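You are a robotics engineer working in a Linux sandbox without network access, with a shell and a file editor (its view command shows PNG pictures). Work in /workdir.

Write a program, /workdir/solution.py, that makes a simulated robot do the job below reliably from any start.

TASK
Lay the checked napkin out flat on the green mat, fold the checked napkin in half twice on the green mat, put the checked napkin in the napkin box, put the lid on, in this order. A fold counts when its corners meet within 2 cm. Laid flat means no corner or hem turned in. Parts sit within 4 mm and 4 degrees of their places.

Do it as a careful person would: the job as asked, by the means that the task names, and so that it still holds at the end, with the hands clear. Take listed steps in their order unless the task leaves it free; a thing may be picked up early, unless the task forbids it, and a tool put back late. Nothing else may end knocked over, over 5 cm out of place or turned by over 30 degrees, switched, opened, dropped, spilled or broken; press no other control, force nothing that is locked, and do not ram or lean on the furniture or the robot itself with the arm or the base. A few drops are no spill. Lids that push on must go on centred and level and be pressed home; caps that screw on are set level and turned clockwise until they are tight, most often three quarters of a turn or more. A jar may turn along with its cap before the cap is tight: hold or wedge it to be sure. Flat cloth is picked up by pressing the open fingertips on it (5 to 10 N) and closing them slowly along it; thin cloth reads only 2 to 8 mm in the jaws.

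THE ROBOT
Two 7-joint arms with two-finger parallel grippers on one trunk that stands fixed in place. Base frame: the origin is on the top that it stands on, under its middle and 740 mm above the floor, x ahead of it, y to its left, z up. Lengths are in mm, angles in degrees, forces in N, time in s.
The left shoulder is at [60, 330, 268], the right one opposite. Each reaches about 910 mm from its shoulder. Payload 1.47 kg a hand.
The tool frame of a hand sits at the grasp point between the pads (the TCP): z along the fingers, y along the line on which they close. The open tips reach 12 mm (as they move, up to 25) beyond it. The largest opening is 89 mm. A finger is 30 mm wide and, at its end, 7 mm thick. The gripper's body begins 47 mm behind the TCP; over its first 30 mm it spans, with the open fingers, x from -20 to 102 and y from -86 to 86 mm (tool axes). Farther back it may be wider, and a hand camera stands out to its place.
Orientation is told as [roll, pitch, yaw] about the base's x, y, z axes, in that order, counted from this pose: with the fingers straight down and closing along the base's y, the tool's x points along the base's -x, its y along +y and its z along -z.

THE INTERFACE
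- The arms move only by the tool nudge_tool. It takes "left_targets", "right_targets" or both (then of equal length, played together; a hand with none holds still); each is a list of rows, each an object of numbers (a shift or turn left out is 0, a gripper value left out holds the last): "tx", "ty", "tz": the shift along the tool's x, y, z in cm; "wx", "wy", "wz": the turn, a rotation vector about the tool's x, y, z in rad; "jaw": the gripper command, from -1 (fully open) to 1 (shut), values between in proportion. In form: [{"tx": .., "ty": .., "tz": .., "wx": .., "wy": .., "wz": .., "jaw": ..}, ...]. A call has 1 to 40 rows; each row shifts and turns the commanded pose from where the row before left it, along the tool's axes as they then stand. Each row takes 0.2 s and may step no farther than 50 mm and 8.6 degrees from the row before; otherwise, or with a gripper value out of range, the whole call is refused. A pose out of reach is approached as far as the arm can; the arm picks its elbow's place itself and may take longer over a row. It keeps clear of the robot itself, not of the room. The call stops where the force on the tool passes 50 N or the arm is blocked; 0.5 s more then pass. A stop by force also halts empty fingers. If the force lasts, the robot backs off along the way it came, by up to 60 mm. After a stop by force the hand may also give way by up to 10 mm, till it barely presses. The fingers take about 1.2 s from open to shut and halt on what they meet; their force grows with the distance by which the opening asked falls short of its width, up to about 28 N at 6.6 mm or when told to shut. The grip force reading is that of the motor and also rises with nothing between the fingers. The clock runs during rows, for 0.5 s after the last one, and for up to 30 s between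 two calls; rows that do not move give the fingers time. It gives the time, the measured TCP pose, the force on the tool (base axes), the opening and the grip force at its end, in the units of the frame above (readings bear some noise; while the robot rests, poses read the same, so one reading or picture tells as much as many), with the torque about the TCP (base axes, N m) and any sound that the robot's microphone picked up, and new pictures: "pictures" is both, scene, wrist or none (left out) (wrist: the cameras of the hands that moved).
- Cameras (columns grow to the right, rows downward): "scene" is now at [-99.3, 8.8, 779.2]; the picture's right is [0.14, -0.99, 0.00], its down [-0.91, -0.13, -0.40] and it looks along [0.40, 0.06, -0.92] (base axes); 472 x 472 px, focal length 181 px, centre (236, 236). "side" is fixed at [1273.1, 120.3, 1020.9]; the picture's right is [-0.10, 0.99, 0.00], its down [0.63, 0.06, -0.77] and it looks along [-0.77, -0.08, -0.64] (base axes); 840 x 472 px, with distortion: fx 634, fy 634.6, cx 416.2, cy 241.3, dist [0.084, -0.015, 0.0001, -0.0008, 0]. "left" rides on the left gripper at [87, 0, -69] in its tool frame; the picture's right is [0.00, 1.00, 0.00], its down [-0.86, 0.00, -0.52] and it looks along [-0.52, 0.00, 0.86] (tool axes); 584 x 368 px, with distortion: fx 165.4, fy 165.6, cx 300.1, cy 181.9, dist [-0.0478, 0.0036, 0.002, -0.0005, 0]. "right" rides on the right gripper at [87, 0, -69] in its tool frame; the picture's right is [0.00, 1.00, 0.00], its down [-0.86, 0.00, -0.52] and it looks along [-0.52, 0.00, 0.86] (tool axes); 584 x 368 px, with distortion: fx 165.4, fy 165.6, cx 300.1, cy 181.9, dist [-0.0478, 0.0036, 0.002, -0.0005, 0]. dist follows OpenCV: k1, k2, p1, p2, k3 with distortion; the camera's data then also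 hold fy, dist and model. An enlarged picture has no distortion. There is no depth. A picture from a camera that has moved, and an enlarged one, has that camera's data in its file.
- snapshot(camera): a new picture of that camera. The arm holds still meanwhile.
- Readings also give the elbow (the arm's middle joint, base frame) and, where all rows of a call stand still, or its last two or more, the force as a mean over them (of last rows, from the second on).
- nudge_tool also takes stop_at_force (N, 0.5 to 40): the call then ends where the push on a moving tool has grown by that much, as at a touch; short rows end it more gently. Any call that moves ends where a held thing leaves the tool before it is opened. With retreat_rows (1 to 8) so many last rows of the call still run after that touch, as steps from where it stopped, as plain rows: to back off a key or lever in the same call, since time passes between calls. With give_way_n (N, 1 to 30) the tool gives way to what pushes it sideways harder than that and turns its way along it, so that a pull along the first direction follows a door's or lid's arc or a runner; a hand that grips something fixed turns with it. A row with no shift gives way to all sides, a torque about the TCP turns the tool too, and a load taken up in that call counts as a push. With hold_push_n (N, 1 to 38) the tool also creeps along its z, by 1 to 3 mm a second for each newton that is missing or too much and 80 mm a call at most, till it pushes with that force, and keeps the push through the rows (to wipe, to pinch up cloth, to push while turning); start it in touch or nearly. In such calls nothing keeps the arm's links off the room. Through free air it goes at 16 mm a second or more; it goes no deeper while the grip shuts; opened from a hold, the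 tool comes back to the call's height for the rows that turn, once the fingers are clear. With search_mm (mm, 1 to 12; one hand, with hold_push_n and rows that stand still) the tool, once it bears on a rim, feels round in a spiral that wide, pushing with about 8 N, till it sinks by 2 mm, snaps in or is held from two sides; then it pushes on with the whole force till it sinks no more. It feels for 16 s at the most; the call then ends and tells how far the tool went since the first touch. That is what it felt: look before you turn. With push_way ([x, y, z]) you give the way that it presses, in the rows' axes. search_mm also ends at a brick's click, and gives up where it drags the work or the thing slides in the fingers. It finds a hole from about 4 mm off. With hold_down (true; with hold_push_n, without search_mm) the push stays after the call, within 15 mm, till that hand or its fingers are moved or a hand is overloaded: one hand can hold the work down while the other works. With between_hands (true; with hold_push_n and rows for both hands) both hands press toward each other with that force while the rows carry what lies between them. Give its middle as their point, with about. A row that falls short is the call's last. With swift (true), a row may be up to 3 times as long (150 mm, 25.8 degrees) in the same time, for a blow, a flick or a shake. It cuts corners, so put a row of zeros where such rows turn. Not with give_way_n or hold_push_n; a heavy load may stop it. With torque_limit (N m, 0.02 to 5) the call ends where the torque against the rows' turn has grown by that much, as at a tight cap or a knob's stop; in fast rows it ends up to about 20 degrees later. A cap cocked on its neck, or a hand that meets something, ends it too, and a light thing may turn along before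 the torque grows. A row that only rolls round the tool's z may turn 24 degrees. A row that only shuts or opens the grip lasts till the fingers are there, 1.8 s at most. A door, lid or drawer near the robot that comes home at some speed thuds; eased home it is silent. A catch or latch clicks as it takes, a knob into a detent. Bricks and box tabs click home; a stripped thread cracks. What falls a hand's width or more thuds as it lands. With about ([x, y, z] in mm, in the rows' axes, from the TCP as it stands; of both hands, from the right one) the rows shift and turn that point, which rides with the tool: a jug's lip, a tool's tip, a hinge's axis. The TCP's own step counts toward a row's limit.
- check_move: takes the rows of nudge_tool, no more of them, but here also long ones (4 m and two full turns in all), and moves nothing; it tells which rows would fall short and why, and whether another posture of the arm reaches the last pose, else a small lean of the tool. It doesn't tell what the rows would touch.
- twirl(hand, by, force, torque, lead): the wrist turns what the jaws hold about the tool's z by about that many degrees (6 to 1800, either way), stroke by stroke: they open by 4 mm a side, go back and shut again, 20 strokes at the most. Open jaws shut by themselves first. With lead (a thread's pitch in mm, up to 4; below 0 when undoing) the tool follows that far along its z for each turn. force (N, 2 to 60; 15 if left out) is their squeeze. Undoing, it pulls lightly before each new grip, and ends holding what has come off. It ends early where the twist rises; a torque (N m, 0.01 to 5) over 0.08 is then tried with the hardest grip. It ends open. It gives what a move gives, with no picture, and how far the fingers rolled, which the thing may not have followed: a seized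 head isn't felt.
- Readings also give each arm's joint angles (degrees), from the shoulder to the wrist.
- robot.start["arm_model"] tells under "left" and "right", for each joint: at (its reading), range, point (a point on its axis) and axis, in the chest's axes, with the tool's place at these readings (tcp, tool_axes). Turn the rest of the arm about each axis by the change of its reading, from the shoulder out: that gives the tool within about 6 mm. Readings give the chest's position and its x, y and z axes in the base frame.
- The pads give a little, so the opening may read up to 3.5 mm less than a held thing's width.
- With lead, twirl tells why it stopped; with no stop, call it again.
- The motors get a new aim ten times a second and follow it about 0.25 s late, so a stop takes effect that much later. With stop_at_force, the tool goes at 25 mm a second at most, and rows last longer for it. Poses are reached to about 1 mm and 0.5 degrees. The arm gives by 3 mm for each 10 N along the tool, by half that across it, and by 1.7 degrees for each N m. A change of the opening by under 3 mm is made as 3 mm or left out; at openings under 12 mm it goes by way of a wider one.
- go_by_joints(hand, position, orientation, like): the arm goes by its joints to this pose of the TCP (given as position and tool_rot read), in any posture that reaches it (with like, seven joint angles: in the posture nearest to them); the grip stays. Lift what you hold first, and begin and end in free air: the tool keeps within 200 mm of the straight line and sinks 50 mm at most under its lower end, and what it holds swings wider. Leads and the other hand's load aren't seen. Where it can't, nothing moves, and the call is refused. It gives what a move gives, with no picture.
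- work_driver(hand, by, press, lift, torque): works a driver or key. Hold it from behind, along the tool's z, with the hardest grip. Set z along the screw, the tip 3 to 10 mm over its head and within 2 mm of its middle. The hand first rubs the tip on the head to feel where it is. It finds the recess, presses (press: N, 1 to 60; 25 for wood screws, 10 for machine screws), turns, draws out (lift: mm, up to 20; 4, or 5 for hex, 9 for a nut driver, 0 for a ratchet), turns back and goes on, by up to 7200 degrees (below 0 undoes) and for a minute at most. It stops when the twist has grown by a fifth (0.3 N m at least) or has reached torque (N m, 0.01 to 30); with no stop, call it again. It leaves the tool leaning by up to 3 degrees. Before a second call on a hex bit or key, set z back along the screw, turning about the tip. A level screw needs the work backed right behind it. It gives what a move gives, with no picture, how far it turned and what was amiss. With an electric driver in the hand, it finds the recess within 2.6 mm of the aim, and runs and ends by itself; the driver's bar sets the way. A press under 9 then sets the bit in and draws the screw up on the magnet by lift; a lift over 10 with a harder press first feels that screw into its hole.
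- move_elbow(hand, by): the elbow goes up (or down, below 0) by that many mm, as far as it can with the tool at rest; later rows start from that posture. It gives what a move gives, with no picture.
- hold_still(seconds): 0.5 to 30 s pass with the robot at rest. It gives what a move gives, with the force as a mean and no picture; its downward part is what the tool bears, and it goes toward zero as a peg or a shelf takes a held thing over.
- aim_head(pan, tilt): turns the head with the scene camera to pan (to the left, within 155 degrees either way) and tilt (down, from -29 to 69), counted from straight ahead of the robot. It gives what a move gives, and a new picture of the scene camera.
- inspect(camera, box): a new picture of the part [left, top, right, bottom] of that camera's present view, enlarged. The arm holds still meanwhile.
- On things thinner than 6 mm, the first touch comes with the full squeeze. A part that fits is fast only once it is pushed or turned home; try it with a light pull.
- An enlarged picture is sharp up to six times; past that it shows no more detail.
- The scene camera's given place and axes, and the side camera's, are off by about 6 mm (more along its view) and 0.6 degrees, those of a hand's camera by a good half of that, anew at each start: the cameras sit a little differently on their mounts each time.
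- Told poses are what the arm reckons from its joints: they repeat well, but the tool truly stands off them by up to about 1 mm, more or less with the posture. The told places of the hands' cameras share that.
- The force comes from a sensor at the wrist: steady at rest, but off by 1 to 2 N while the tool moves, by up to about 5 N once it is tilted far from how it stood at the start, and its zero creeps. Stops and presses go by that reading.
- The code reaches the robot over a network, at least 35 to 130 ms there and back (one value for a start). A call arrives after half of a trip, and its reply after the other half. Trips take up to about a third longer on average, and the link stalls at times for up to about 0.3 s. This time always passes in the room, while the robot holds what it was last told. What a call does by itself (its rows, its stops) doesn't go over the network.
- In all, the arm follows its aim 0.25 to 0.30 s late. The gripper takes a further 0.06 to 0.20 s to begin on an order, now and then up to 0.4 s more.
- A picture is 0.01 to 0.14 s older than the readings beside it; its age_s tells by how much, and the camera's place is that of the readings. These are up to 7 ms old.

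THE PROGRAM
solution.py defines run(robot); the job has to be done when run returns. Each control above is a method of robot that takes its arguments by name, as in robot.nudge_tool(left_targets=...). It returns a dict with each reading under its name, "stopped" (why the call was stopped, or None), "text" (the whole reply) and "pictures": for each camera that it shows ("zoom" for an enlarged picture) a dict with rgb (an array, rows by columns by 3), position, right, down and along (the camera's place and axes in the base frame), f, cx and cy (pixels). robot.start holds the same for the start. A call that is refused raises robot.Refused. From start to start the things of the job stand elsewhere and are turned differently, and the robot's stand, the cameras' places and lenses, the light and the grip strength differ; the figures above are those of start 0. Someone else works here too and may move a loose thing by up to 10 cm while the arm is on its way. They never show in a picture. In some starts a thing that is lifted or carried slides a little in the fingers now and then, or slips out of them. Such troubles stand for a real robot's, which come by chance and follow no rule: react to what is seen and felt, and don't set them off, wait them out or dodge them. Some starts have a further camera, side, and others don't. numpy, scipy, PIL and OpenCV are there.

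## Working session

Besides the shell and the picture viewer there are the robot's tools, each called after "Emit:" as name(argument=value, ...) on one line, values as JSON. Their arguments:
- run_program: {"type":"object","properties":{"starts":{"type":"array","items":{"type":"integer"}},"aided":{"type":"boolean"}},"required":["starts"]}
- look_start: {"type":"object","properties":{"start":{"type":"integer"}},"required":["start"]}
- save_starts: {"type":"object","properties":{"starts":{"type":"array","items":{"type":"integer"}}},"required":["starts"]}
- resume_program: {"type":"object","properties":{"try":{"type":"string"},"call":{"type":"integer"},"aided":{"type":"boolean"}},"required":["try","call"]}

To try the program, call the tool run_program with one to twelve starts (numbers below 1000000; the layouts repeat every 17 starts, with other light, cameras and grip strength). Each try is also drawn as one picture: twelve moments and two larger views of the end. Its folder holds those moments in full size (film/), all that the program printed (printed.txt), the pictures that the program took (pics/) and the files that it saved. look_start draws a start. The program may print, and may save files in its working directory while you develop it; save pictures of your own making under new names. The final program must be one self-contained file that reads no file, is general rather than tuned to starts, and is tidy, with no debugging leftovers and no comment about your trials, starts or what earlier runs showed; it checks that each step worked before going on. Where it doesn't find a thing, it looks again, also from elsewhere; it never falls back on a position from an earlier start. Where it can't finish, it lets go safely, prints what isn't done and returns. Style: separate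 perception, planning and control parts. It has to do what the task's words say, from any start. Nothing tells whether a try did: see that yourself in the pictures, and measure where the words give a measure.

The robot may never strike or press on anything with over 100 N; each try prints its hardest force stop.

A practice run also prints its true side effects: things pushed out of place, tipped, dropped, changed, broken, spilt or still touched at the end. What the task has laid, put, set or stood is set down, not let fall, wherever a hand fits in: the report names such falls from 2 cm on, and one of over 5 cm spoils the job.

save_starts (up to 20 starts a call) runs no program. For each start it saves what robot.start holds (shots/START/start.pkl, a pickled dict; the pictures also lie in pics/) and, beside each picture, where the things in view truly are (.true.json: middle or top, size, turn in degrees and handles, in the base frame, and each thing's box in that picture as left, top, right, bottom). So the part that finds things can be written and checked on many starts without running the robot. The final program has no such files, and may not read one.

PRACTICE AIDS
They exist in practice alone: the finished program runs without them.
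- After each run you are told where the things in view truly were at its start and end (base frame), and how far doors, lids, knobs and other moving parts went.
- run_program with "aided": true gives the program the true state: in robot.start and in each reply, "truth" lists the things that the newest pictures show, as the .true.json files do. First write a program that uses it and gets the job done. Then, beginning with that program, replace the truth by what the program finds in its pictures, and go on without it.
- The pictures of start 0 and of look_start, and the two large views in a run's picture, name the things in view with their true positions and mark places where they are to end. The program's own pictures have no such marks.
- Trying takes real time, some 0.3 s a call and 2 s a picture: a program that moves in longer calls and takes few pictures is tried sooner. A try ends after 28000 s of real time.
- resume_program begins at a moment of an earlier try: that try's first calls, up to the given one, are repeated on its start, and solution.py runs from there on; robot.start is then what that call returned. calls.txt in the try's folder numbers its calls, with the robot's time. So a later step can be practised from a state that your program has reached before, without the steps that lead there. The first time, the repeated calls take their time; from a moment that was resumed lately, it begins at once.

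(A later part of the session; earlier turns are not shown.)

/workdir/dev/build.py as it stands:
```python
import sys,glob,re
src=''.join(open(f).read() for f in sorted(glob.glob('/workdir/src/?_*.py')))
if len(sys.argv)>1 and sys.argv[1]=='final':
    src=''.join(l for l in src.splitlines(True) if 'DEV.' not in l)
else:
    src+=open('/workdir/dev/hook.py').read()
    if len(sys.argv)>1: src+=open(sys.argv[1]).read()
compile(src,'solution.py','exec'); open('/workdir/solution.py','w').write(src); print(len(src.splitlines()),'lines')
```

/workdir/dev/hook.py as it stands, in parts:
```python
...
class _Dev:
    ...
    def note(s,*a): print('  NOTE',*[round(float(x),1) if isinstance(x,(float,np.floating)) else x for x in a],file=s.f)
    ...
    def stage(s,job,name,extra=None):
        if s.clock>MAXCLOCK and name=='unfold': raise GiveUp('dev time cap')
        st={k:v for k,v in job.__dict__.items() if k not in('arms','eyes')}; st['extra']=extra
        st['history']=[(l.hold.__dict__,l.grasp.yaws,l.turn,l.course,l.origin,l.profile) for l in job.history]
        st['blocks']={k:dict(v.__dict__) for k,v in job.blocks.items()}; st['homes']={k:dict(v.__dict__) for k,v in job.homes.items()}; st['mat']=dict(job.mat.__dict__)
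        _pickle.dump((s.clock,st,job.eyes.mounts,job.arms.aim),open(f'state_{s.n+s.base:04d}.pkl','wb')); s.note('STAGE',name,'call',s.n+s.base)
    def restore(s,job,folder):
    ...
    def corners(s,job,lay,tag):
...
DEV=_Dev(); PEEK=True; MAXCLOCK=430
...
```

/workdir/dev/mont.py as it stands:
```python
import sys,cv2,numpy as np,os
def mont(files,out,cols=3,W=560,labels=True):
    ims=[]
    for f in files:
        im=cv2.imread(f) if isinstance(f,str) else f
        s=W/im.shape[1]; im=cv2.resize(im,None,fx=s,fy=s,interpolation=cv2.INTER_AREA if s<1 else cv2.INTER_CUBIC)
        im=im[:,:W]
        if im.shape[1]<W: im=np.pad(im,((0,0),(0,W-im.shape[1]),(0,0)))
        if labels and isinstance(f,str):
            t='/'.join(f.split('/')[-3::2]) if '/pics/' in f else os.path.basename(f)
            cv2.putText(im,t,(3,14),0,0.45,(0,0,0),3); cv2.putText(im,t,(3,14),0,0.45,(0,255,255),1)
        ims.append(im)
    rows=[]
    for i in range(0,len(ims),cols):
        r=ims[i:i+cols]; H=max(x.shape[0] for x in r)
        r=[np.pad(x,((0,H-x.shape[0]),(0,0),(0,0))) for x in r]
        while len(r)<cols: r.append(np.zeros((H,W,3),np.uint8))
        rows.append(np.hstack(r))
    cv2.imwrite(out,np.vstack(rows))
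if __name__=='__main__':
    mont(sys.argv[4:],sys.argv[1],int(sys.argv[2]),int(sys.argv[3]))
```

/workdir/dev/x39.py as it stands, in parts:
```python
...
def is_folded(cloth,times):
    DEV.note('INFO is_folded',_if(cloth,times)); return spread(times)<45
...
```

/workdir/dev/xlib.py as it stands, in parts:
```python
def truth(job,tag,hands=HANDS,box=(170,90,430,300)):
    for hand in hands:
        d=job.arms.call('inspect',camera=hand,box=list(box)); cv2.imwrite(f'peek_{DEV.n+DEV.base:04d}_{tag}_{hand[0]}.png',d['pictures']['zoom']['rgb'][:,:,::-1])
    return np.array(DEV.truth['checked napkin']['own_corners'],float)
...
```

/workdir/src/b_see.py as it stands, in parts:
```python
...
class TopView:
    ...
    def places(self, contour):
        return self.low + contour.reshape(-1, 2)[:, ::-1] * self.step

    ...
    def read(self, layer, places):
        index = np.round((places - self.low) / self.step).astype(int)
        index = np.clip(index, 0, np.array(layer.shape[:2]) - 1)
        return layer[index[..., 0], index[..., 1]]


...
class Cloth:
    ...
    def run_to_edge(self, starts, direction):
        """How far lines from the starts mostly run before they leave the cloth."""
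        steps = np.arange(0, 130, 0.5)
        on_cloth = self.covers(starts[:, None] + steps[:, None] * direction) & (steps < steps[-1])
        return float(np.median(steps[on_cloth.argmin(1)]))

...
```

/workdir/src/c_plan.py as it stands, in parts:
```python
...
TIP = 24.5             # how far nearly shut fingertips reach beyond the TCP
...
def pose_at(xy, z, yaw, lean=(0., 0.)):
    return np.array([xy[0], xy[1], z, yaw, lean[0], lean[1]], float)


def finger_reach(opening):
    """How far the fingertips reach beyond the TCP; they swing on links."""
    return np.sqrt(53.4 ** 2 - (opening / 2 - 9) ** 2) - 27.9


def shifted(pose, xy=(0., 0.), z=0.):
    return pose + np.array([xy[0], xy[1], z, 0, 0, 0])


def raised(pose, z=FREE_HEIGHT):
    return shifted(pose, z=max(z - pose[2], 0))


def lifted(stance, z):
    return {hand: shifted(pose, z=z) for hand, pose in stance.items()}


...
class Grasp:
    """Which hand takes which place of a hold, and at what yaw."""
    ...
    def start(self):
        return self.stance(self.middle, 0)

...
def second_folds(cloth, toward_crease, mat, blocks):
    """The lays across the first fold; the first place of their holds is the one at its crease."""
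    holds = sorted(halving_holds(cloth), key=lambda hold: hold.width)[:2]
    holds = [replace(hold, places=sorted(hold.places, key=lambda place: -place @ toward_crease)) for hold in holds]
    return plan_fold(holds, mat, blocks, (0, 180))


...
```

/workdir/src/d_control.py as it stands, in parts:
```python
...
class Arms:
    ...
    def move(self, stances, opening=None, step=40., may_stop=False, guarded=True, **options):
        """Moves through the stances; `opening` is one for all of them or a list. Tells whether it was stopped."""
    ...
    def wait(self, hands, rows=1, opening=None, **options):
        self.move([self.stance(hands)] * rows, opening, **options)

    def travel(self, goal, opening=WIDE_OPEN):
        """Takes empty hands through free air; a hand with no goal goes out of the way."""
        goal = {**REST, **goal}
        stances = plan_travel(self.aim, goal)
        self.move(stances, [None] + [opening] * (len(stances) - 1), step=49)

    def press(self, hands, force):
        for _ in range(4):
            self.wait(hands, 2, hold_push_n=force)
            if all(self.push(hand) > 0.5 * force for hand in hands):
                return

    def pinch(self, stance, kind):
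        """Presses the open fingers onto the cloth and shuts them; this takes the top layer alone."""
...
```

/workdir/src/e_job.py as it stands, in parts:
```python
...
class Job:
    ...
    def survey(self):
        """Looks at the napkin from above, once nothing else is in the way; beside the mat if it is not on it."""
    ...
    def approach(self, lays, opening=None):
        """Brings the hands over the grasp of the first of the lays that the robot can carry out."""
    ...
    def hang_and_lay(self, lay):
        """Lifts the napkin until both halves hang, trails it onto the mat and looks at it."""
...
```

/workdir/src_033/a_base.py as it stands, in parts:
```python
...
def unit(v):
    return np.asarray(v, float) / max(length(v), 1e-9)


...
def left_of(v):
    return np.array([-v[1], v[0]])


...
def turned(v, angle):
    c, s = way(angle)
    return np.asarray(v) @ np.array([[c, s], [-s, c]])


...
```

```bash
cd /workdir; sed -n '/^def relay_place/,/^def hem_end/p' src/c_plan.py; cat dev/hook.py; cat dev/xlib.py; cat dev/x39.py
```

```text
def relay_place(lid, box, mat):
    """A place on the mat, clear of the box, where both hands reach the lid."""
    places = [replace(lid, centre=np.array([x, y], float), yaw=lid.yaw - wrap(lid.yaw, 90))
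              for x in range(230, 480, 30) for y in range(-260, 0, 20)]
    places = [place for place in places if gap_between(place.corners(), box.corners()) > 30]
    return min(places, key=lambda place: length(place.centre - [max(330, mat.low[0] + 110), -60]))


# ----- holds on the napkin ------------------------------------------------------------

@dataclass
class Hold:
    """Places on the napkin, one for each hand that is to take it, and the way from them into the cloth.

    Its kind is 'hem' for the very edge, 'loose' for two places farther in, 'tip' for one hand on a
    tip of the outline and 'heap' for one hand on the top of a heap.
    """
    kind: str
    places: list
    inward: np.ndarray
    depth: float = DEEP                 # how far they lie from the edge
    width: float = NAPKIN               # the most cloth that there can be along that edge
    closing: list = None                # the lines on which the fingers shut, if not the inward one


def edge_hold(a, b, toward, depth):
    along = unit(b - a)
    inward = normal_toward(along, toward - a)
    places = [a + INSET * along + depth * inward, b - INSET * along + depth * inward]
    return Hold('hem', places, inward, depth, length(b - a))


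def edge_holds(cloth, depth):
    """The holds on the four edges of a napkin that lies square, in the order of `outer_square`."""
    corners = cloth_corners(cloth)
    return [edge_hold(a, b, corners.mean(0), depth) for a, b in zip(corners, np.roll(corners, -1, 0))]


def onto_cloth(cloth, place, line):
    """The nearest place where a pinch along a line has both fingers on the cloth."""
    for _, dx, dy in sorted((np.hypot(dx, dy), dx, dy) for dx in range(-48, 49, 4) for dy in range(-48, 49, 4)):
        if cloth.covers([place + [dx, dy] + step * line for step in (-16, 0, 16)]).all():
            return place + [dx, dy]
    return place


def loose_hold(cloth, places, inward, depth=DEEP, width=NAPKIN):
    """A hold near the places whose pinches run with the checks, since the cloth hardly buckles aslant."""
    closing = [cloth.along_checks(place, inward) for place in places]
    places = [onto_cloth(cloth, place, line) for place, line in zip(places, closing)]
    if len(places) == 1:
        return Hold('tip', places, inward, depth, width, closing)
    return Hold('loose', places, normal_toward(places[1] - places[0], inward), depth, width, closing)


def reuse(hold, last):
    """From 1 for a hold on the edge that was let go last to -1 for one on the edge that trailed."""
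    return 0 if last is None or len(last.hold.places) == 1 else float(-last.course @ hold.inward)


def square_holds(cloth, last):
    """Holds on the hems of a nearly flat napkin. A turned-in edge is left to hang, since a pinch would fix it."""
    short = shortfalls(cloth, outer_square(cloth))
    wear = 6 if last is not None and last.hold.kind == 'hem' else 25
    flaws = [(short[k] + short[k - 3] + 2 * max(NAPKIN - 4 - hold.width, 0) + wear * reuse(hold, last), hold)
             for k, hold in enumerate(edge_holds(cloth, SHALLOW))]
    return [replace(hold, width=NAPKIN) for _, hold in sorted(flaws, key=lambda item: item[0])]


def hem_end(cloth, corner, sign):


# ---- development hook (not in the final program) ----
import time as _time, pickle as _pickle, glob as _glob, traceback as _tb, os as _os
np.set_printoptions(precision=1, suppress=True, linewidth=220)
class _Dev:
    def __init__(s): s.f=open('log.txt','a',buffering=1); s.n=0; s.k=0; s.t0=_time.time(); s.truth={}; s.clock=0; s.base=0
    def note(s,*a): print('  NOTE',*[round(float(x),1) if isinstance(x,(float,np.floating)) else x for x in a],file=s.f)
    def show(s,cloth,marks=None,text=''):
        t=cloth.top; im=np.ascontiguousarray(np.clip(t.rgb,0,255).astype(np.uint8)[::-1,::-1,::-1]); H,W=im.shape[:2]
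        px=lambda p:(int(round(W-1-(p[1]-t.low[1])/t.step)),int(round(H-1-(p[0]-t.low[0])/t.step)))
        if marks is None: s.k+=1; s.cloth=cloth
        for c in cloth.corners:
            if c.quality>0.15: cv2.putText(im,'%d'%(c.quality*100),px(c.place-c.inward*24+[-6,14]),0,0.6,(0,0,255) if c.quality>0.4 else (255,0,0),2)
        for p in (marks if marks is not None else []): cv2.drawMarker(im,px(p),(0,0,0),cv2.MARKER_CROSS,16,2)
        for p in s.truth.get('checked napkin',{}).get('own_corners',[]): cv2.circle(im,px(p),3,(255,255,0),1)
        cv2.putText(im,f'call {s.n+s.base} '+text,(4,H-8),0,0.6,(255,255,255),2)
        cv2.imwrite(f'top_{s.k:02d}.png',im)
        if text: s.note('plan',text)
    def plan(s,lay):
        s.show(s.cloth,lay.hold.places,f"{lay.hold.kind} w{lay.hold.width:.0f} {''.join(h[0] for h in lay.grasp.yaws)} t{lay.turn:.0f} c{heading(lay.course):.0f} {lay.profile[0][0]:.0f}")
    def save(s,view,tag): cv2.imwrite(f'peek_{s.n+s.base:04d}_{tag}.png',view.picture['rgb'][:,:,::-1])
    def stage(s,job,name,extra=None):
        if s.clock>MAXCLOCK and name=='unfold': raise GiveUp('dev time cap')
        st={k:v for k,v in job.__dict__.items() if k not in('arms','eyes')}; st['extra']=extra
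        st['history']=[(l.hold.__dict__,l.grasp.yaws,l.turn,l.course,l.origin,l.profile) for l in job.history]
        st['blocks']={k:dict(v.__dict__) for k,v in job.blocks.items()}; st['homes']={k:dict(v.__dict__) for k,v in job.homes.items()}; st['mat']=dict(job.mat.__dict__)
        _pickle.dump((s.clock,st,job.eyes.mounts,job.arms.aim),open(f'state_{s.n+s.base:04d}.pkl','wb')); s.note('STAGE',name,'call',s.n+s.base)
    def restore(s,job,folder):
        clock=job.arms.readings['clock']; best=None
        for f in sorted(_glob.glob(f'/workdir/runs/{folder}/state_*.pkl')):
            d=_pickle.load(open(f,'rb'))
            if d[0]<=clock+0.3: best=d; s.base=int(f[-8:-4])
        c,st,mounts,aim=best; job.__dict__.update(st); job.eyes.mounts=mounts
        job.blocks={k:Block(**v) for k,v in st['blocks'].items()}; job.homes={k:Block(**v) for k,v in st.get('homes',{}).items()}; job.mat=Mat(**st['mat'])
        job.history=[Lay(Grasp(Hold(**{k:v for k,v in a.items() if k in Hold.__dataclass_fields__}),y),*r) for a,y,*r in st.get('history',[])]
        s.note('restored',c,clock)
    def peek(s,arms,tag,on=True,box=(210,130,390,270)):
        if PEEK and on:
            for h in HANDS:
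                d=arms.call('inspect',camera=h,box=list(box)); cv2.imwrite(f'peek_{s.n+s.base:04d}_{tag}_{h[0]}.png',d['pictures']['zoom']['rgb'][:,:,::-1])
    def corners(s,job,lay,tag):
        hands=list(lay.grasp.yaws)
        if PEEK and tag not in('before','end'):
            for h in (hands if tag=='pinched' else hands[-1:]):
                d=job.arms.call('inspect',camera=h,box=[110,50,490,310]); cv2.imwrite(f'peek_{s.n+s.base:04d}_{tag}_{h[0]}.png',d['pictures']['zoom']['rgb'][:,:,::-1])
        if 'checked napkin' not in s.truth: return
        C=np.array(s.truth['checked napkin']['own_corners'],float)
        o,c=(lay.grasp.middle,lay.hold.inward) if tag in('before','pinched','tent') else (lay.origin,-lay.course)
        if tag=='before':
            u=(C[:,:2]-o)@c; v=(C[:,:2]-o)@left_of(c); s.order=np.lexsort((v,u>u.mean())) if len(hands)==2 else np.arange(4)
        C=C[s.order]; s.note('REL',tag,np.round(np.c_[(C[:,:2]-o)@c,(C[:,:2]-o)@left_of(c),C[:,2]]).astype(int).tolist())
        if tag=='end':
            D=np.linalg.norm(C[:,None]-C,axis=-1); s.note('RESULT',np.round(np.sort(D[np.triu_indices(4,1)])).astype(int).tolist(),'top',s.truth['checked napkin']['top_z'])
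    def wrap(s,robot):
        dev=s
        class Proxy:
            start=robot.start; Refused=robot.Refused
            def __getattr__(p,name):
                def f(**k):
                    d=getattr(robot,name)(**k); dev.n+=1; dev.clock=d.get('clock',dev.clock)
                    opts={a:b for a,b in k.items() if 'targets' not in a}; rows=len(k.get('left_targets') or k.get('right_targets') or [])
                    hs=[h for h in HANDS if h+'_targets' in k and name!='check_move']
                    print(f"[{dev.n+dev.base} {_time.time()-dev.t0:.0f}s c{dev.clock}] {name[:5]} {rows or ''} {opts or ''}",*[f"{h[0]}:{np.array(d[h+'_position'])} {np.array(d[h+'_tool_rot'])} F{d[h+'_force']} M{d[h+'_moment']} o{d[h+'_opening']} g{d[h+'_gripper_force']:.0f} j{[round(x) for x in d[h+'_joint angles'][2::2]]}" for h in hs],file=dev.f)
                    for l in d['text'].split('\n'):
                        if not l.startswith(('left_','right_','clock','chest','head ')) and 'times; it has' not in l and 'joints allow' not in l and l!='taken' and 'stops so far' not in l: print('    !',l,file=dev.f)
                    for t in d.get('truth') or []:
                        if 'centre' in t and d.get('pictures') and 'shirt' not in t['name']:
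                            old=dev.truth.get(t['name']); dev.truth[t['name']]=t
                            if 'own_corners' in t:
                                if old is None or old['own_corners']!=t['own_corners']:
                                    C=np.array(t['own_corners']); D=np.linalg.norm(C[:,None]-C,axis=-1)
                                    print('  TRUE napkin',C.astype(int).tolist(),'open',t['lies_open'],'top',t['top_z'],'d',np.round(D[[0,1,2,3,0,1],[1,2,3,0,2,3]]).astype(int).tolist(),file=dev.f)
                            elif old is None or (old['centre'],old['yaw'])!=(t['centre'],t['yaw']): print('  TRUE',t['name'],t['centre'],t['yaw'],'tilt',t.get('tilt'),t.get('foot_top_z'),file=dev.f)
                    return d
                return f
        return Proxy()
DEV=_Dev(); PEEK=True; MAXCLOCK=430
_run=run
def run(robot):
    try: (experiment if 'experiment' in globals() else _run)(DEV.wrap(robot))
    except Exception: DEV.note('EXCEPTION',_tb.format_exc()); print(_tb.format_exc()[-600:])

def truth(job,tag,hands=HANDS,box=(170,90,430,300)):
    for hand in hands:
        d=job.arms.call('inspect',camera=hand,box=list(box)); cv2.imwrite(f'peek_{DEV.n+DEV.base:04d}_{tag}_{hand[0]}.png',d['pictures']['zoom']['rgb'][:,:,::-1])
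    return np.array(DEV.truth['checked napkin']['own_corners'],float)
def rel(C,o,c,tag):
    DEV.note('REL',tag,np.round(np.c_[(C[:,:2]-o)@c,(C[:,:2]-o)@left_of(c),C[:,2]]).astype(int).tolist())
def result(job,tag):
    C=truth(job,'',()); D=np.linalg.norm(C[:,None]-C,axis=-1)
    DEV.note('RESULT',tag,np.round(np.sort(D[np.triu_indices(4,1)])).astype(int).tolist(),'top',DEV.truth['checked napkin']['top_z'])
def hand_footprint(pose):
    return pose[:2]+turned(np.array([(20,62),(-20,62),(-105,25),(-105,-25),(-20,-62),(20,-62)],float),pose[3])
def probe(job):
    a=job.arms
    for opening in (56,):
      for cl,cr in ((45,-45),(-135,-45),(-135,-90),(-45,-90),(45,-90),(90,-90)):
        st=lambda gap:{'left':pose_at((400,gap/2),110,cl-180),'right':pose_at((400,-gap/2),110,cr-180)}
        a.travel(st(260),opening)
        ok=[g for g in (170,160,150,140,130,120,110) if a.reaches([st(g)])]
        DEV.note('PROBE',opening,cl,cr,min(ok,default=None))
def corner_hold(corners,centre,depth=10):
    along=unit(corners[-1]-corners[0]) if len(corners)==2 else None
    if along is None:
        d=unit(centre-corners[0]); return Hold('corner',[corners[0]+depth*d],d,depth,closing=[left_of(d)])
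    inward=normal_toward(along,centre-corners[0]); ds=[unit(inward+along),unit(inward-along)]
    return Hold('corner',[p+depth*d for p,d in zip(corners,ds)],inward,depth*.707,length(corners[1]-corners[0]),[left_of(d) for d in ds],depth*.707)
PINCH_OPENINGS['corner']=56.
def squeeze(a,g):
    S=g.stance(g.middle,0); r=finger_reach(56)-TIP
    a.move([lifted(S,30),lifted(S,r+2.5)],56,step=25)
    a.press(S,6)
    for k in range(3):
        if not a.wait(S,opening=0,hold_push_n=6,may_stop=True): break
    a.move([a.stance(S,z=14)],may_stop=True)
    DEV.note('squeezed',[a.opening(h) for h in S])
def _wait(self,hands,rows=1,opening=None,**options): return self.move([self.stance(hands)]*rows,opening,**options)
Arms.wait=_wait
def quad(cloth):
    rough=outer_square(cloth)
    return np.array([cloth.corner_near(p,unit(rough[k-1]-p),unit(rough[k-3]-p)) for k,p in enumerate(rough)])

def variant():
    L=open('/workdir/dev/variants.txt').read().split(); open('/workdir/dev/variants.txt','w').write(' '.join(L[1:])); DEV.note('INFO variant',L[0]); return L[0]

X0={0:363.1,1:400.4,2:426.8,3:380.6,4:336.1,5:350.9,6:435.9,7:359.4,8:428.4,9:363.8,10:436.8,11:372.8,12:387.8,13:348.1,14:373.3,15:345.5,16:359.8}
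MAXCLOCK=330
_if=is_folded
def spread(n):
    C=np.array(DEV.truth['checked napkin']['own_corners'],float); D=np.linalg.norm(C[:,None]-C,axis=-1); return np.sort(D[np.triu_indices(4,1)])[1 if n==1 else 5]
def is_folded(cloth,times):
    DEV.note('INFO is_folded',_if(cloth,times)); return spread(times)<45
def relay(job,cloth,toward):
    Q=cloth_corners(cloth); k=int(np.argmax([(Q[k]+Q[k-3])@toward for k in range(4)])); a,b=Q[k],Q[k-3]
    h=edge_hold(a,b,Q.mean(0),BITE); m=np.mean(h.places,0); u=unit(b-a); h=replace(h,places=[m-u*60.6,m+u*60.6])
    lay=job.approach(plan_fold([h],job.mat,job.blocks,(0,180)),BITE+10)
    DEV.corners(job,lay,'before'); job.arms.scoop(lay.grasp); DEV.corners(job,lay,'pinched')
    cloth=job.hang_and_lay(lay); DEV.corners(job,lay,'end'); DEV.stage(job,'relaid',lay.course); _if(cloth,2)
    return cloth,lay.course
def plan_kite(cloth,toward_crease,box):
    Q=cloth_corners(cloth); C=np.array(DEV.truth['checked napkin']['own_corners'],float)[:,:2].mean(0)
    M=max(Q,key=lambda q:length(q-C)); d=unit(Q.mean(0)-M)
    hold=Hold('hem',[M+40*d],d,40.)
    profile=[(-125,215),(-122,182),(-95,160),(-40,115),(20,62),(62,24),(76,13)]
    options=[]
    for grasp,k in itertools.product(grasps_for(hold),range(4)):
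        course=way(box.yaw+45+90*k); turn=wrap(heading(-course)-heading(d))
        lay=Lay(grasp,turn,course,box.centre,profile); options.append((abs(turn)-min(slack(lay.stances()),40),lay))
    return feasible(options,Lay.stances)
def experiment(robot):
    global plan_packing
    S=min(X0,key=lambda s:abs(X0[s]-robot.start['left_position'][0]))
    job=Job(robot); job.clear_mat()
    try: cloth=job.lay_flat()
    except GiveUp:
        cloth=job.survey()
        if cloth.share<0.88: return
    DEV.stage(job,'flat')
    cloth,toward=job.fold_once(cloth); cloth,toward=job.fold_again(cloth,toward)
    if S in (1,2,5,8,10,13,16):
        cloth,toward=relay(job,cloth,toward)
        if spread(2)>45: return
    if S%2: plan_packing=plan_kite
    DEV.note('INFO packing','kite' if S%2 else 'middle')
    job.pack(cloth,toward)
```

```bash
cd /workdir; cat dev/rel.sh; SKIP="is_folded|FOLD|PACK" dev/rel.sh 039 3 8 14 7 | cut -c1-200; for s in 3 8 14 7 5 16; do grep STAGE runs/039_start$s/log.txt | tail -5 | tr '\n' ' '; echo; done; ls runs/039_start8 | head -80; nproc
```

```text
#!/bin/bash
cd /workdir; r=$1; shift; for s in "$@"; do echo "=== $s"; sed -n '/STAGE flat/,$p' runs/${r}_start$s/log.txt | grep -E "NOTE (REL|RESULT|SETB|plan|FOLD|PACK|INFO)" | grep -vE "${SKIP:-zzzz}" | sed 's/  NOTE //; s/, /,/g; s/REL //' | cut -c1-150; done
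=== 3
plan middle w318 lr t-90 c90 -235
before [[-150,-158,1],[-150,144,11],[155,-156,1],[151,161,1]]
pinched [[-136,-162,1],[-138,147,12],[142,-157,1],[137,161,1]]
hang [[228,-158,37],[226,153,36],[229,-157,35],[234,160,41]]
landed [[155,-159,10],[156,153,1],[156,-158,11],[155,160,2]]
end [[155,-159,9],[156,153,1],[157,-158,10],[154,159,2]]
RESULT [2,6,311,312,317,318] top 13.0
plan middle w161 lr t-1 c180 -235
before [[-158,-75,10],[-159,-73,9],[153,-77,1],[159,-75,2]]
tent [[-148,-50,10],[-150,-50,10],[143,-55,1],[149,-52,2]]
INFO straddle [3.2]
pinched [[-116,-71,10],[-128,-65,9],[118,-71,1],[115,-73,1]]
hang [[219,-79,53],[217,-68,34],[231,-70,37],[240,-77,48]]
landed [[137,-81,1],[157,-71,1],[157,-71,3],[145,-74,1]]
end [[137,-80,1],[155,-71,1],[155,-71,3],[143,-73,1]]
RESULT [2,9,12,12,20,20] top 27.0
INFO packing kite
plan hem w308 l t2 c135 -125
before [[170,-1,1],[177,9,3],[177,9,1],[171,-10,1]]
INFO scoop {'left': np.float64(0.2941920317407778)} [3.2]
pinched [[172,0,1],[178,10,3],[178,10,1],[172,-10,1]]
hang [[148,-1,33],[156,10,28],[151,5,24],[140,-14,31]]
landed [[104,0,6],[110,28,18],[114,24,11],[110,3,5]]
end [[104,0,6],[110,28,18],[114,24,11],[110,3,5]]
RESULT [7,9,22,26,28,31] top 32.0
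=== 8
plan middle w318 lr t88 c-90 -235
before [[-154,-155,1],[-155,157,3],[155,-154,1],[148,154,1]]
pinched [[-140,-157,1],[-142,158,3],[140,-156,1],[137,159,1]]
hang [[236,-157,32],[226,156,37],[236,-155,34],[234,159,41]]
landed [[158,-156,3],[155,158,1],[156,-155,4],[153,160,1]]
end [[158,-156,3],[153,159,1],[157,-155,4],[151,160,1]]
RESULT [2,2,314,315,315,316] top 15.0
plan middle w160 rl t-0 c180 -235
before [[-156,74,1],[-155,76,1],[159,78,4],[160,79,3]]
tent [[-146,56,2],[-147,59,1],[143,54,4],[149,56,4]]
INFO straddle [3.1]
pinched [[-115,78,1],[-126,75,1],[115,73,5],[129,72,5]]
hang [[216,76,51],[232,77,36],[252,82,56],[254,79,36]]
landed [[137,78,8],[158,70,1],[143,73,6],[160,73,4]]
end [[136,79,8],[156,71,1],[141,74,6],[158,74,4]]
RESULT [5,7,16,17,23,23] top 22.0
plan hem w162 lr t-5 c180 -235
before [[122,64,6],[118,69,8],[137,59,1],[139,62,4]]
INFO scoop {'left': np.float64(0.7920783474398583),'right': np.float64(-0.527921652560142)} [3.1,2.3]
pinched [[125,65,6],[120,70,7],[140,60,1],[141,63,5]]
hang [[246,63,48],[240,68,44],[243,67,32],[248,62,31]]
landed [[146,66,7],[145,73,6],[159,67,5],[160,65,6]]
end [[145,66,7],[144,73,7],[158,67,5],[160,65,6]]
RESULT [3,7,13,15,15,18] top 18.0
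INFO packing middle
plan hem w162 l t1 c-179 -30
before [[127,73,7],[141,67,5],[143,65,6],[128,66,7]]
INFO scoop {'left': np.float64(0.20207834743985842)} [2.3]
pinched [[132,71,7],[146,65,5],[147,62,6],[132,63,7]]
hang [[8,50,43],[22,53,32],[45,60,33],[56,32,48]]
landed [[-13,74,10],[0,70,12],[0,68,18],[-7,49,11]]
end [[-13,74,10],[0,71,11],[0,68,17],[-11,50,9]]
RESULT [7,13,16,23,24,24] top 24.0
=== 14
plan middle w317 lr t89 c-90 -235
before [[-155,-151,10],[-148,155,5],[149,-159,6],[157,156,1]]
pinched [[-140,-156,10],[-137,159,7],[136,-158,6],[141,157,1]]
hang [[220,-160,38],[232,154,37],[250,-155,40],[234,156,37]]
landed [[156,-160,1],[154,157,1],[154,-156,10],[156,159,1]]
end [[155,-160,1],[154,157,1],[154,-156,10],[156,159,1]]
RESULT [3,10,313,315,317,319] top 18.0
plan middle w162 rl t-1 c180 -235
before [[-155,75,1],[-157,77,1],[158,71,10],[162,72,1]]
tent [[-144,60,1],[-144,60,2],[144,52,12],[152,56,1]]
INFO straddle [3.1]
pinched [[-120,78,1],[-111,83,1],[118,69,9],[133,70,1]]
hang [[236,76,33],[240,81,49],[274,74,57],[240,81,33]]
landed [[154,83,1],[129,94,2],[139,86,10],[155,90,1]]
end [[153,82,1],[128,93,2],[138,85,12],[154,89,1]]
RESULT [7,16,19,20,26,27] top 24.0
INFO packing middle
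plan hem w164 l t-9 c-180 -30
before [[143,68,1],[127,66,12],[118,76,2],[141,61,1]]
INFO scoop {'left': np.float64(1.3820783474398581)} [2.9]
pinched [[147,65,1],[127,65,13],[123,74,2],[145,60,1]]
hang [[15,42,35],[22,53,58],[-3,37,40],[8,38,39]]
landed [[-4,64,6],[-27,70,14],[-9,45,6],[-8,62,5]]
end [[-4,64,6],[-27,70,14],[-9,45,6],[-8,62,5]]
RESULT [5,17,19,22,25,32] top 29.0
=== 7
plan middle w311 lr t2 c-90 -235
before [[-159,-153,1],[-147,151,1],[156,-156,1],[159,151,10]]
pinched [[-143,-159,1],[-137,148,1],[141,-155,1],[145,151,10]]
hang [[237,-153,31],[234,145,38],[240,-154,34],[239,149,31]]
landed [[156,-159,12],[155,152,7],[157,-157,12],[160,152,8]]
end [[157,-160,11],[155,152,7],[158,-157,10],[161,151,9]]
RESULT [3,6,308,309,311,312] top 14.0
plan middle w164 rl t1 c180 -235
before [[-157,72,7],[-156,78,9],[155,78,11],[152,79,10]]
tent [[-148,50,7],[-148,55,8],[148,54,9],[145,52,8]]
INFO straddle [2.9]
pinched [[-120,68,10],[-113,78,8],[121,71,12],[112,73,4]]
hang [[231,76,38],[221,88,54],[250,78,39],[239,80,54]]
landed [[149,82,1],[137,91,1],[151,85,17],[139,85,7]]
end [[149,81,1],[137,90,1],[149,84,17],[137,84,6]]
RESULT [8,13,15,16,16,21] top 17.0
INFO packing kite
plan hem w308 l t-3 c-135 -125
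before [[180,13,1],[181,-2,1],[183,0,17],[175,9,6]]
INFO scoop {'left': np.float64(1.0441920317407778)} [2.3]
pinched [[177,11,1],[177,-4,1],[178,-2,18],[172,7,7]]
hang [[73,50,30],[84,31,21],[103,-11,27],[105,3,37]]
landed [[80,58,5],[100,35,5],[100,-30,13],[100,-17,5]]
end [[80,58,5],[100,35,5],[100,-30,14],[100,-17,5]]
RESULT [16,31,52,65,78,91] top 24.0
  NOTE STAGE unfold call 167   NOTE STAGE flat call 189   NOTE STAGE folded once call 206   NOTE STAGE folded twice call 229   NOTE STAGE packed call 250 
  NOTE STAGE flat call 142   NOTE STAGE folded once call 159   NOTE STAGE folded twice call 182   NOTE STAGE relaid call 200   NOTE STAGE packed call 221 
  NOTE STAGE unfold call 132   NOTE STAGE flat call 132   NOTE STAGE folded once call 149   NOTE STAGE folded twice call 172   NOTE STAGE packed call 192 
  NOTE STAGE unfold call 142   NOTE STAGE flat call 142   NOTE STAGE folded once call 159   NOTE STAGE folded twice call 182   NOTE STAGE packed call 202 
  NOTE STAGE unfold call 138   NOTE STAGE flat call 138   NOTE STAGE folded once call 155   NOTE STAGE folded twice call 178   NOTE STAGE relaid call 196 
  NOTE STAGE flat call 186   NOTE STAGE folded once call 203   NOTE STAGE folded twice call 226   NOTE STAGE relaid call 244   NOTE STAGE packed call 265 
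calls.txt
film
film.png
log.txt
peek_0149_pinched_l.png
peek_0150_pinched_r.png
peek_0153_hang_r.png
peek_0155_landed_r.png
peek_0167_tent_l.png
peek_0172_pinched_r.png
peek_0173_pinched_l.png
peek_0176_hang_l.png
peek_0178_landed_l.png
peek_0190_pinched_l.png
peek_0191_pinched_r.png
peek_0194_hang_r.png
peek_0196_landed_r.png
peek_0211_pinched_l.png
peek_0213_hang_l.png
peek_0215_landed_l.png
peek_0221_packed.png
pics
printed.txt
solution.py
state_0073.pkl
state_0085.pkl
state_0098.pkl
state_0111.pkl
state_0124.pkl
state_0142.pkl
state_0159.pkl
state_0182.pkl
state_0200.pkl
state_0221.pkl
top_01.png
top_02.png
top_03.png
top_04.png
top_05.png
top_06.png
top_07.png
top_08.png
top_09.png
2
```

```bash
cd /workdir; python3 dev/mont.py v/m.png 2 800 runs/039_start8/peek_0167_tent_l.png runs/039_start8/peek_0172_pinched_r.png runs/039_start8/peek_0173_pinched_l.png runs/039_start8/top_07.png; cat dev/x37.py; cat dev/show.sh
```

```text
def pair_slack(stance):
    left, right = (forearm_points(hand, stance[hand]) for hand in HANDS)
    arms = np.linalg.norm(left[:, None] - right, axis=-1).min() - 80
    if length(stance['left'][:2] - stance['right'][:2]) > 400: return arms
    return min(arms, gap_between(*(hand_footprint(stance[hand]) for hand in HANDS)) - 10)
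_pf=plan_fold
def plan_fold(holds,mat,blocks,courses): return (l for l in _pf(holds,mat,blocks,(90,-90)) if list(l.grasp.yaws)[0]=="left")
def experiment(robot):
    job=Job(robot); two=robot.start['clock']>340; DEV.restore(job,'028_start2' if two else '028_start6'); a=job.arms
    cloth=job.survey(); C=np.array(DEV.truth['checked napkin']['own_corners'],float)
    cloth,toward=job.fold_again(cloth,unit(cloth.centre-C[:,:2].mean(0)))
    job.pack(cloth,toward)
#!/bin/bash
cd /workdir; date; d=$(ls -d runs/$1*); grep -E -A12 "NOTE EXC" $d/log.txt | tail -4; grep -E "NOTE (REL|PROBE|RESULT|SETB|plan|squee|FOLD|PACK|flat|INFO)|^    ! .*(fall short|stopped)" $d/log.txt | sed 's/  NOTE //; s/, /,/g' | cut -c1-170; python3 dev/mont.py v/m.png 5 ${2:-380} $(ls -tr $d/top_* $d/peek_*)
```

View /workdir/v/m.png

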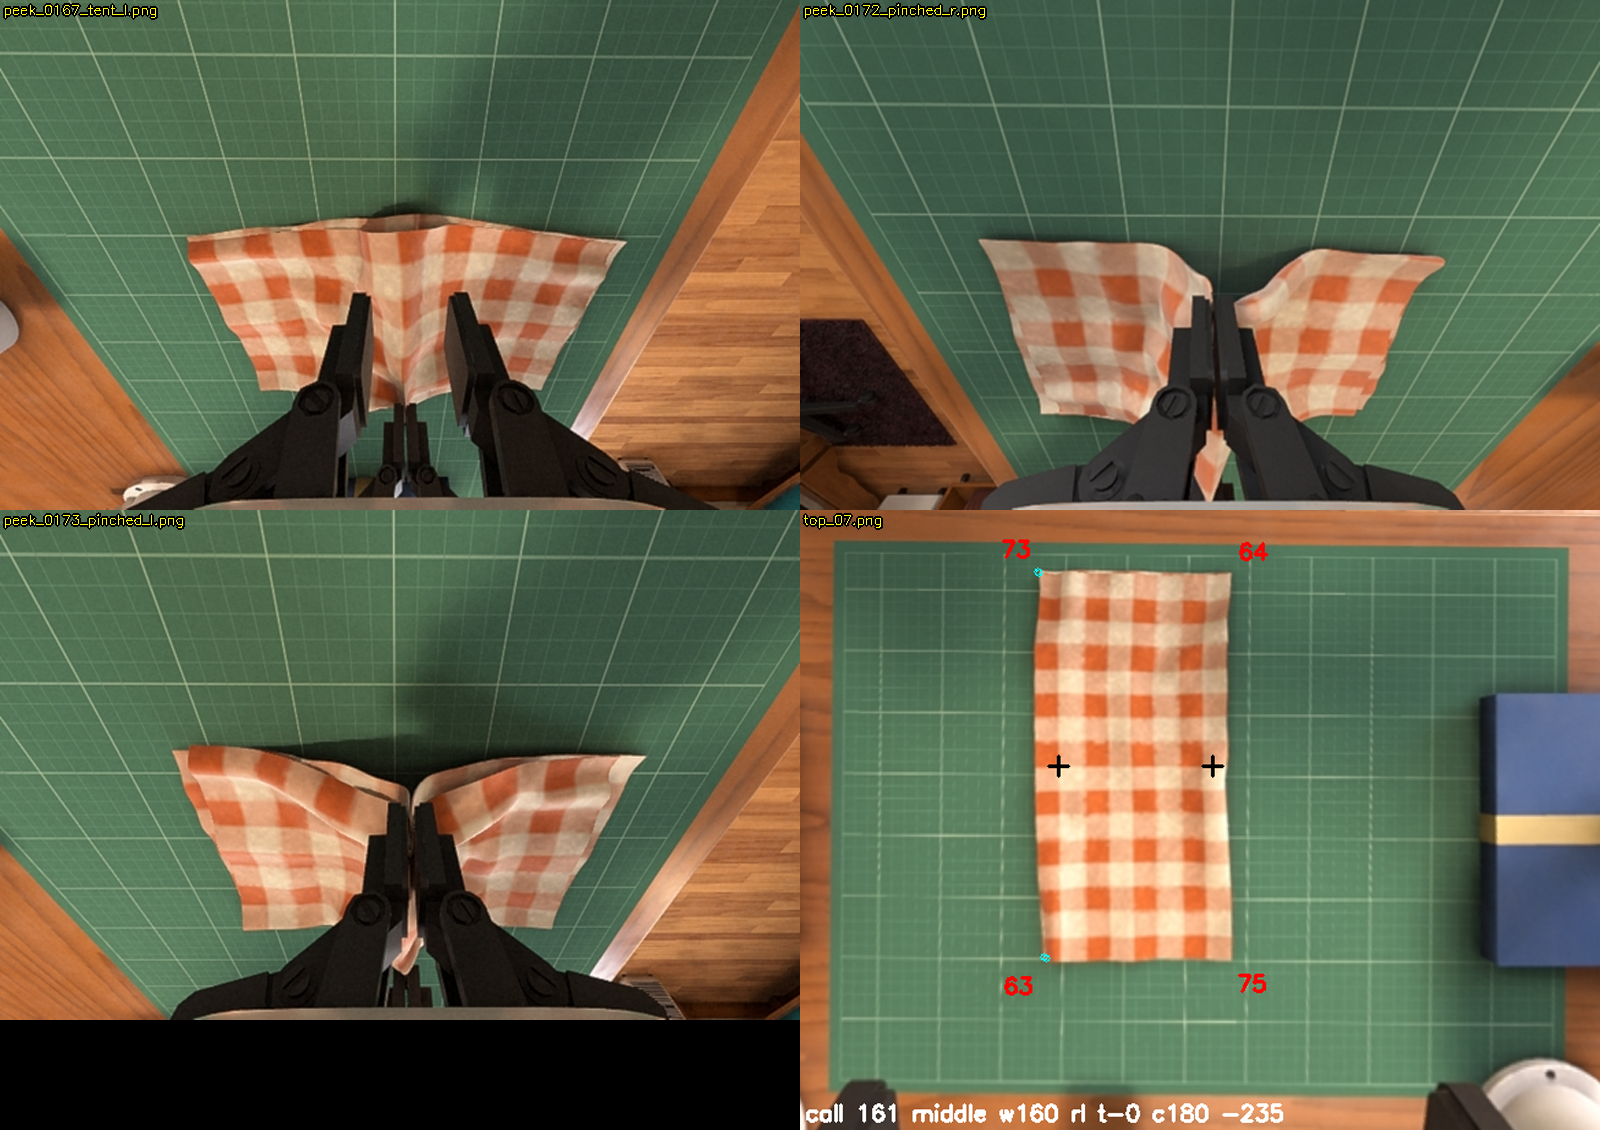

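```bash
cd /workdir; cat > dev/x40.py <<'EOF'

def variant():
    L=open('/workdir/dev/variants.txt').read().split(); open('/workdir/dev/variants.txt','w').write(' '.join(L[1:])); DEV.note('INFO variant',L[0]); return L[0]
def corners_now(): return np.array(DEV.truth['checked napkin']['own_corners'],float)
class LeanGrasp(Grasp):
    lean=0.
    def stance(self,middle,height,turn=0.,gap=None):
        S=Grasp.stance(self,middle,height,turn,gap); hand=list(self.yaws)[1]
        d=turned(unit(self.hold.places[1]-self.hold.places[0]),turn); a=np.radians(self.lean); p=S[hand]
        S[hand]=pose_at(p[:2]+TIP*np.sin(a)*d,p[2]+15*np.sin(a)-TIP*(1-np.cos(a)),p[3],self.lean*left_of(d))
        return S
def fold2(job,cloth,toward,V):
    a=job.arms; kind=V[0]; C0=corners_now()
    if kind=='lean':
        lean,s,inset=map(float,V[1:4])
        lay=job.approach(second_folds(cloth,toward,job.mat,job.blocks))
        DEV.corners(job,lay,'before')
        M=list(lay.grasp.yaws)[0]; d=unit(lay.hold.places[0]-lay.hold.places[1])
        spot=shifted(lay.grasp.start[M],-28*d,finger_reach(89)-TIP)
        a.travel({M:raised(spot)},89); a.move([{M:shifted(spot,z=20)},{M:shifted(spot,z=5)}],step=25)
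        a.press([M],3); a.move([a.stance([M],s*d)],step=4); a.wait([M],1); a.move([a.stance([M],z=20)])
        cloth=job.survey(); C=corners_now(); DEV.note('INFO slid',np.round((C-C0)[:,:2]@d).tolist())
        lay=job.approach(second_folds(cloth,toward,job.mat,job.blocks))
        d=unit(lay.hold.places[0]-lay.hold.places[1])
        edge=cloth.run_to_edge(lay.hold.places[1]+np.arange(-20,21,4)[:,None]*left_of(d),-d)
        DEV.note('INFO edge',edge)
        hold=replace(lay.hold,places=[lay.hold.places[0],lay.hold.places[1]+(inset-edge)*d])
        g=LeanGrasp(hold,lay.grasp.yaws); g.lean=lean; lay=replace(lay,grasp=g)
        DEV.corners(job,lay,'before')
        a.pinch(g.start,'middle')
        DEV.note('INFO openings',[a.opening(h) for h in g.yaws])
        DEV.corners(job,lay,'pinched')
    if kind=='regrip':
        tent,opening,down=map(float,V[1:4])
        lay=job.approach(second_folds(cloth,toward,job.mat,job.blocks)); g=lay.grasp
        DEV.corners(job,lay,'before')
        a.pinch(g.start,'middle'); a.move([lifted(g.start,tent)],step=10)
        DEV.corners(job,lay,'tent')
        P=list(g.yaws)[1]
        a.wait([P],3,opening); DEV.corners(job,lay,'tent')
        a.move([{P:shifted(g.start[P],z=tent-down)}],step=8); a.wait([P],opening=0,may_stop=True)
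        a.move([lifted(g.start,tent+5)],step=10)
        DEV.note('INFO openings',[a.opening(h) for h in g.yaws])
        DEV.corners(job,lay,'pinched')
    cloth=job.hang_and_lay(lay)
    DEV.corners(job,lay,'end'); DEV.stage(job,'folded twice',lay.course); is_folded(cloth,2)
    return cloth,lay.course
SRC={428.4:'039_start8'}
def experiment(robot):
    V=variant().split(','); job=Job(robot); DEV.restore(job,V[0])
    cloth=job.survey()
    fold2(job,cloth,job.extra,V[1:])
EOF
python3 dev/build.py dev/x40.py; echo "039_start8,lean,10,10,18 039_start14,lean,10,10,18 039_start3,regrip,45,26,22" > dev/variants.txt
```

```text
1927 lines
```

Emit:
resume_program(try="039_start8", call=159, aided=true)

```text
start 8: the program ran to its end; ended at 327 s after 32 calls; force stops 0; side effects: none; picture: runs/040_start8/film.png
truly, at the start (base frame, mm): checked napkin middle [383.0, -50.0, 22.0], its own corners [[463.0, -90.0, 1.0], [407.0, 15.0, 1.0], [423.0, -12.0, 23.0], [300.0, -149.0, 12.0]], 18% lying open; green mat top [315.0, -50.0, 0.0], turned 90.0 degrees; napkin box top [309.0, 169.0, 4.0], turned -151.0 degrees; napkin box middle [309.0, 169.0, 20.0], turned -151.0 degrees; bow lid middle [294.0, -331.0, 22.0], turned 148.0 degrees
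truly, at the end (base frame, mm): checked napkin middle [429.0, -21.0, 6.0], its own corners [[488.0, 73.0, 8.0], [451.0, -35.0, 1.0], [555.0, -37.0, 5.0], [492.0, 71.0, 8.0]], 32% lying open; green mat top [315.0, -50.0, 0.0], turned 90.0 degrees; napkin box top [312.0, 380.0, 4.0], turned -180.0 degrees; napkin box middle [312.0, 380.0, 20.0], turned -180.0 degrees; bow lid middle [312.0, -384.0, 22.0], turned -179.0 degrees
```

```bash
cd /workdir; dev/show.sh 040
```

```text
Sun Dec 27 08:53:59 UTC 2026
INFO variant 039_start8,lean,10,10,18
plan middle w160 rl t-0 c180 -235
REL before [[-156,74,1],[-155,76,1],[159,78,4],[160,79,3]]
INFO slid [6.0,5.0,5.0,5.0]
plan middle w161 rl t-1 c180 -235
INFO edge 19.5
REL before [[-152,74,1],[-150,77,1],[158,78,4],[158,79,3]]
INFO openings [1.7,2.3]
REL pinched [[-142,75,1],[-147,74,1],[144,74,4],[153,72,3]]
REL hang [[225,73,34],[194,-20,1],[237,72,33],[253,-25,-27]]
REL landed [[156,74,7],[118,-35,1],[160,73,8],[223,-38,5]]
REL end [[155,73,8],[118,-35,1],[159,71,8],[222,-37,5]]
RESULT [4,104,114,114,125,129] top 30.0
FOLD 2 [282.3 267.5 140.5 155.5] 39.8 [  2.7 111.1   2.    6. ]
```

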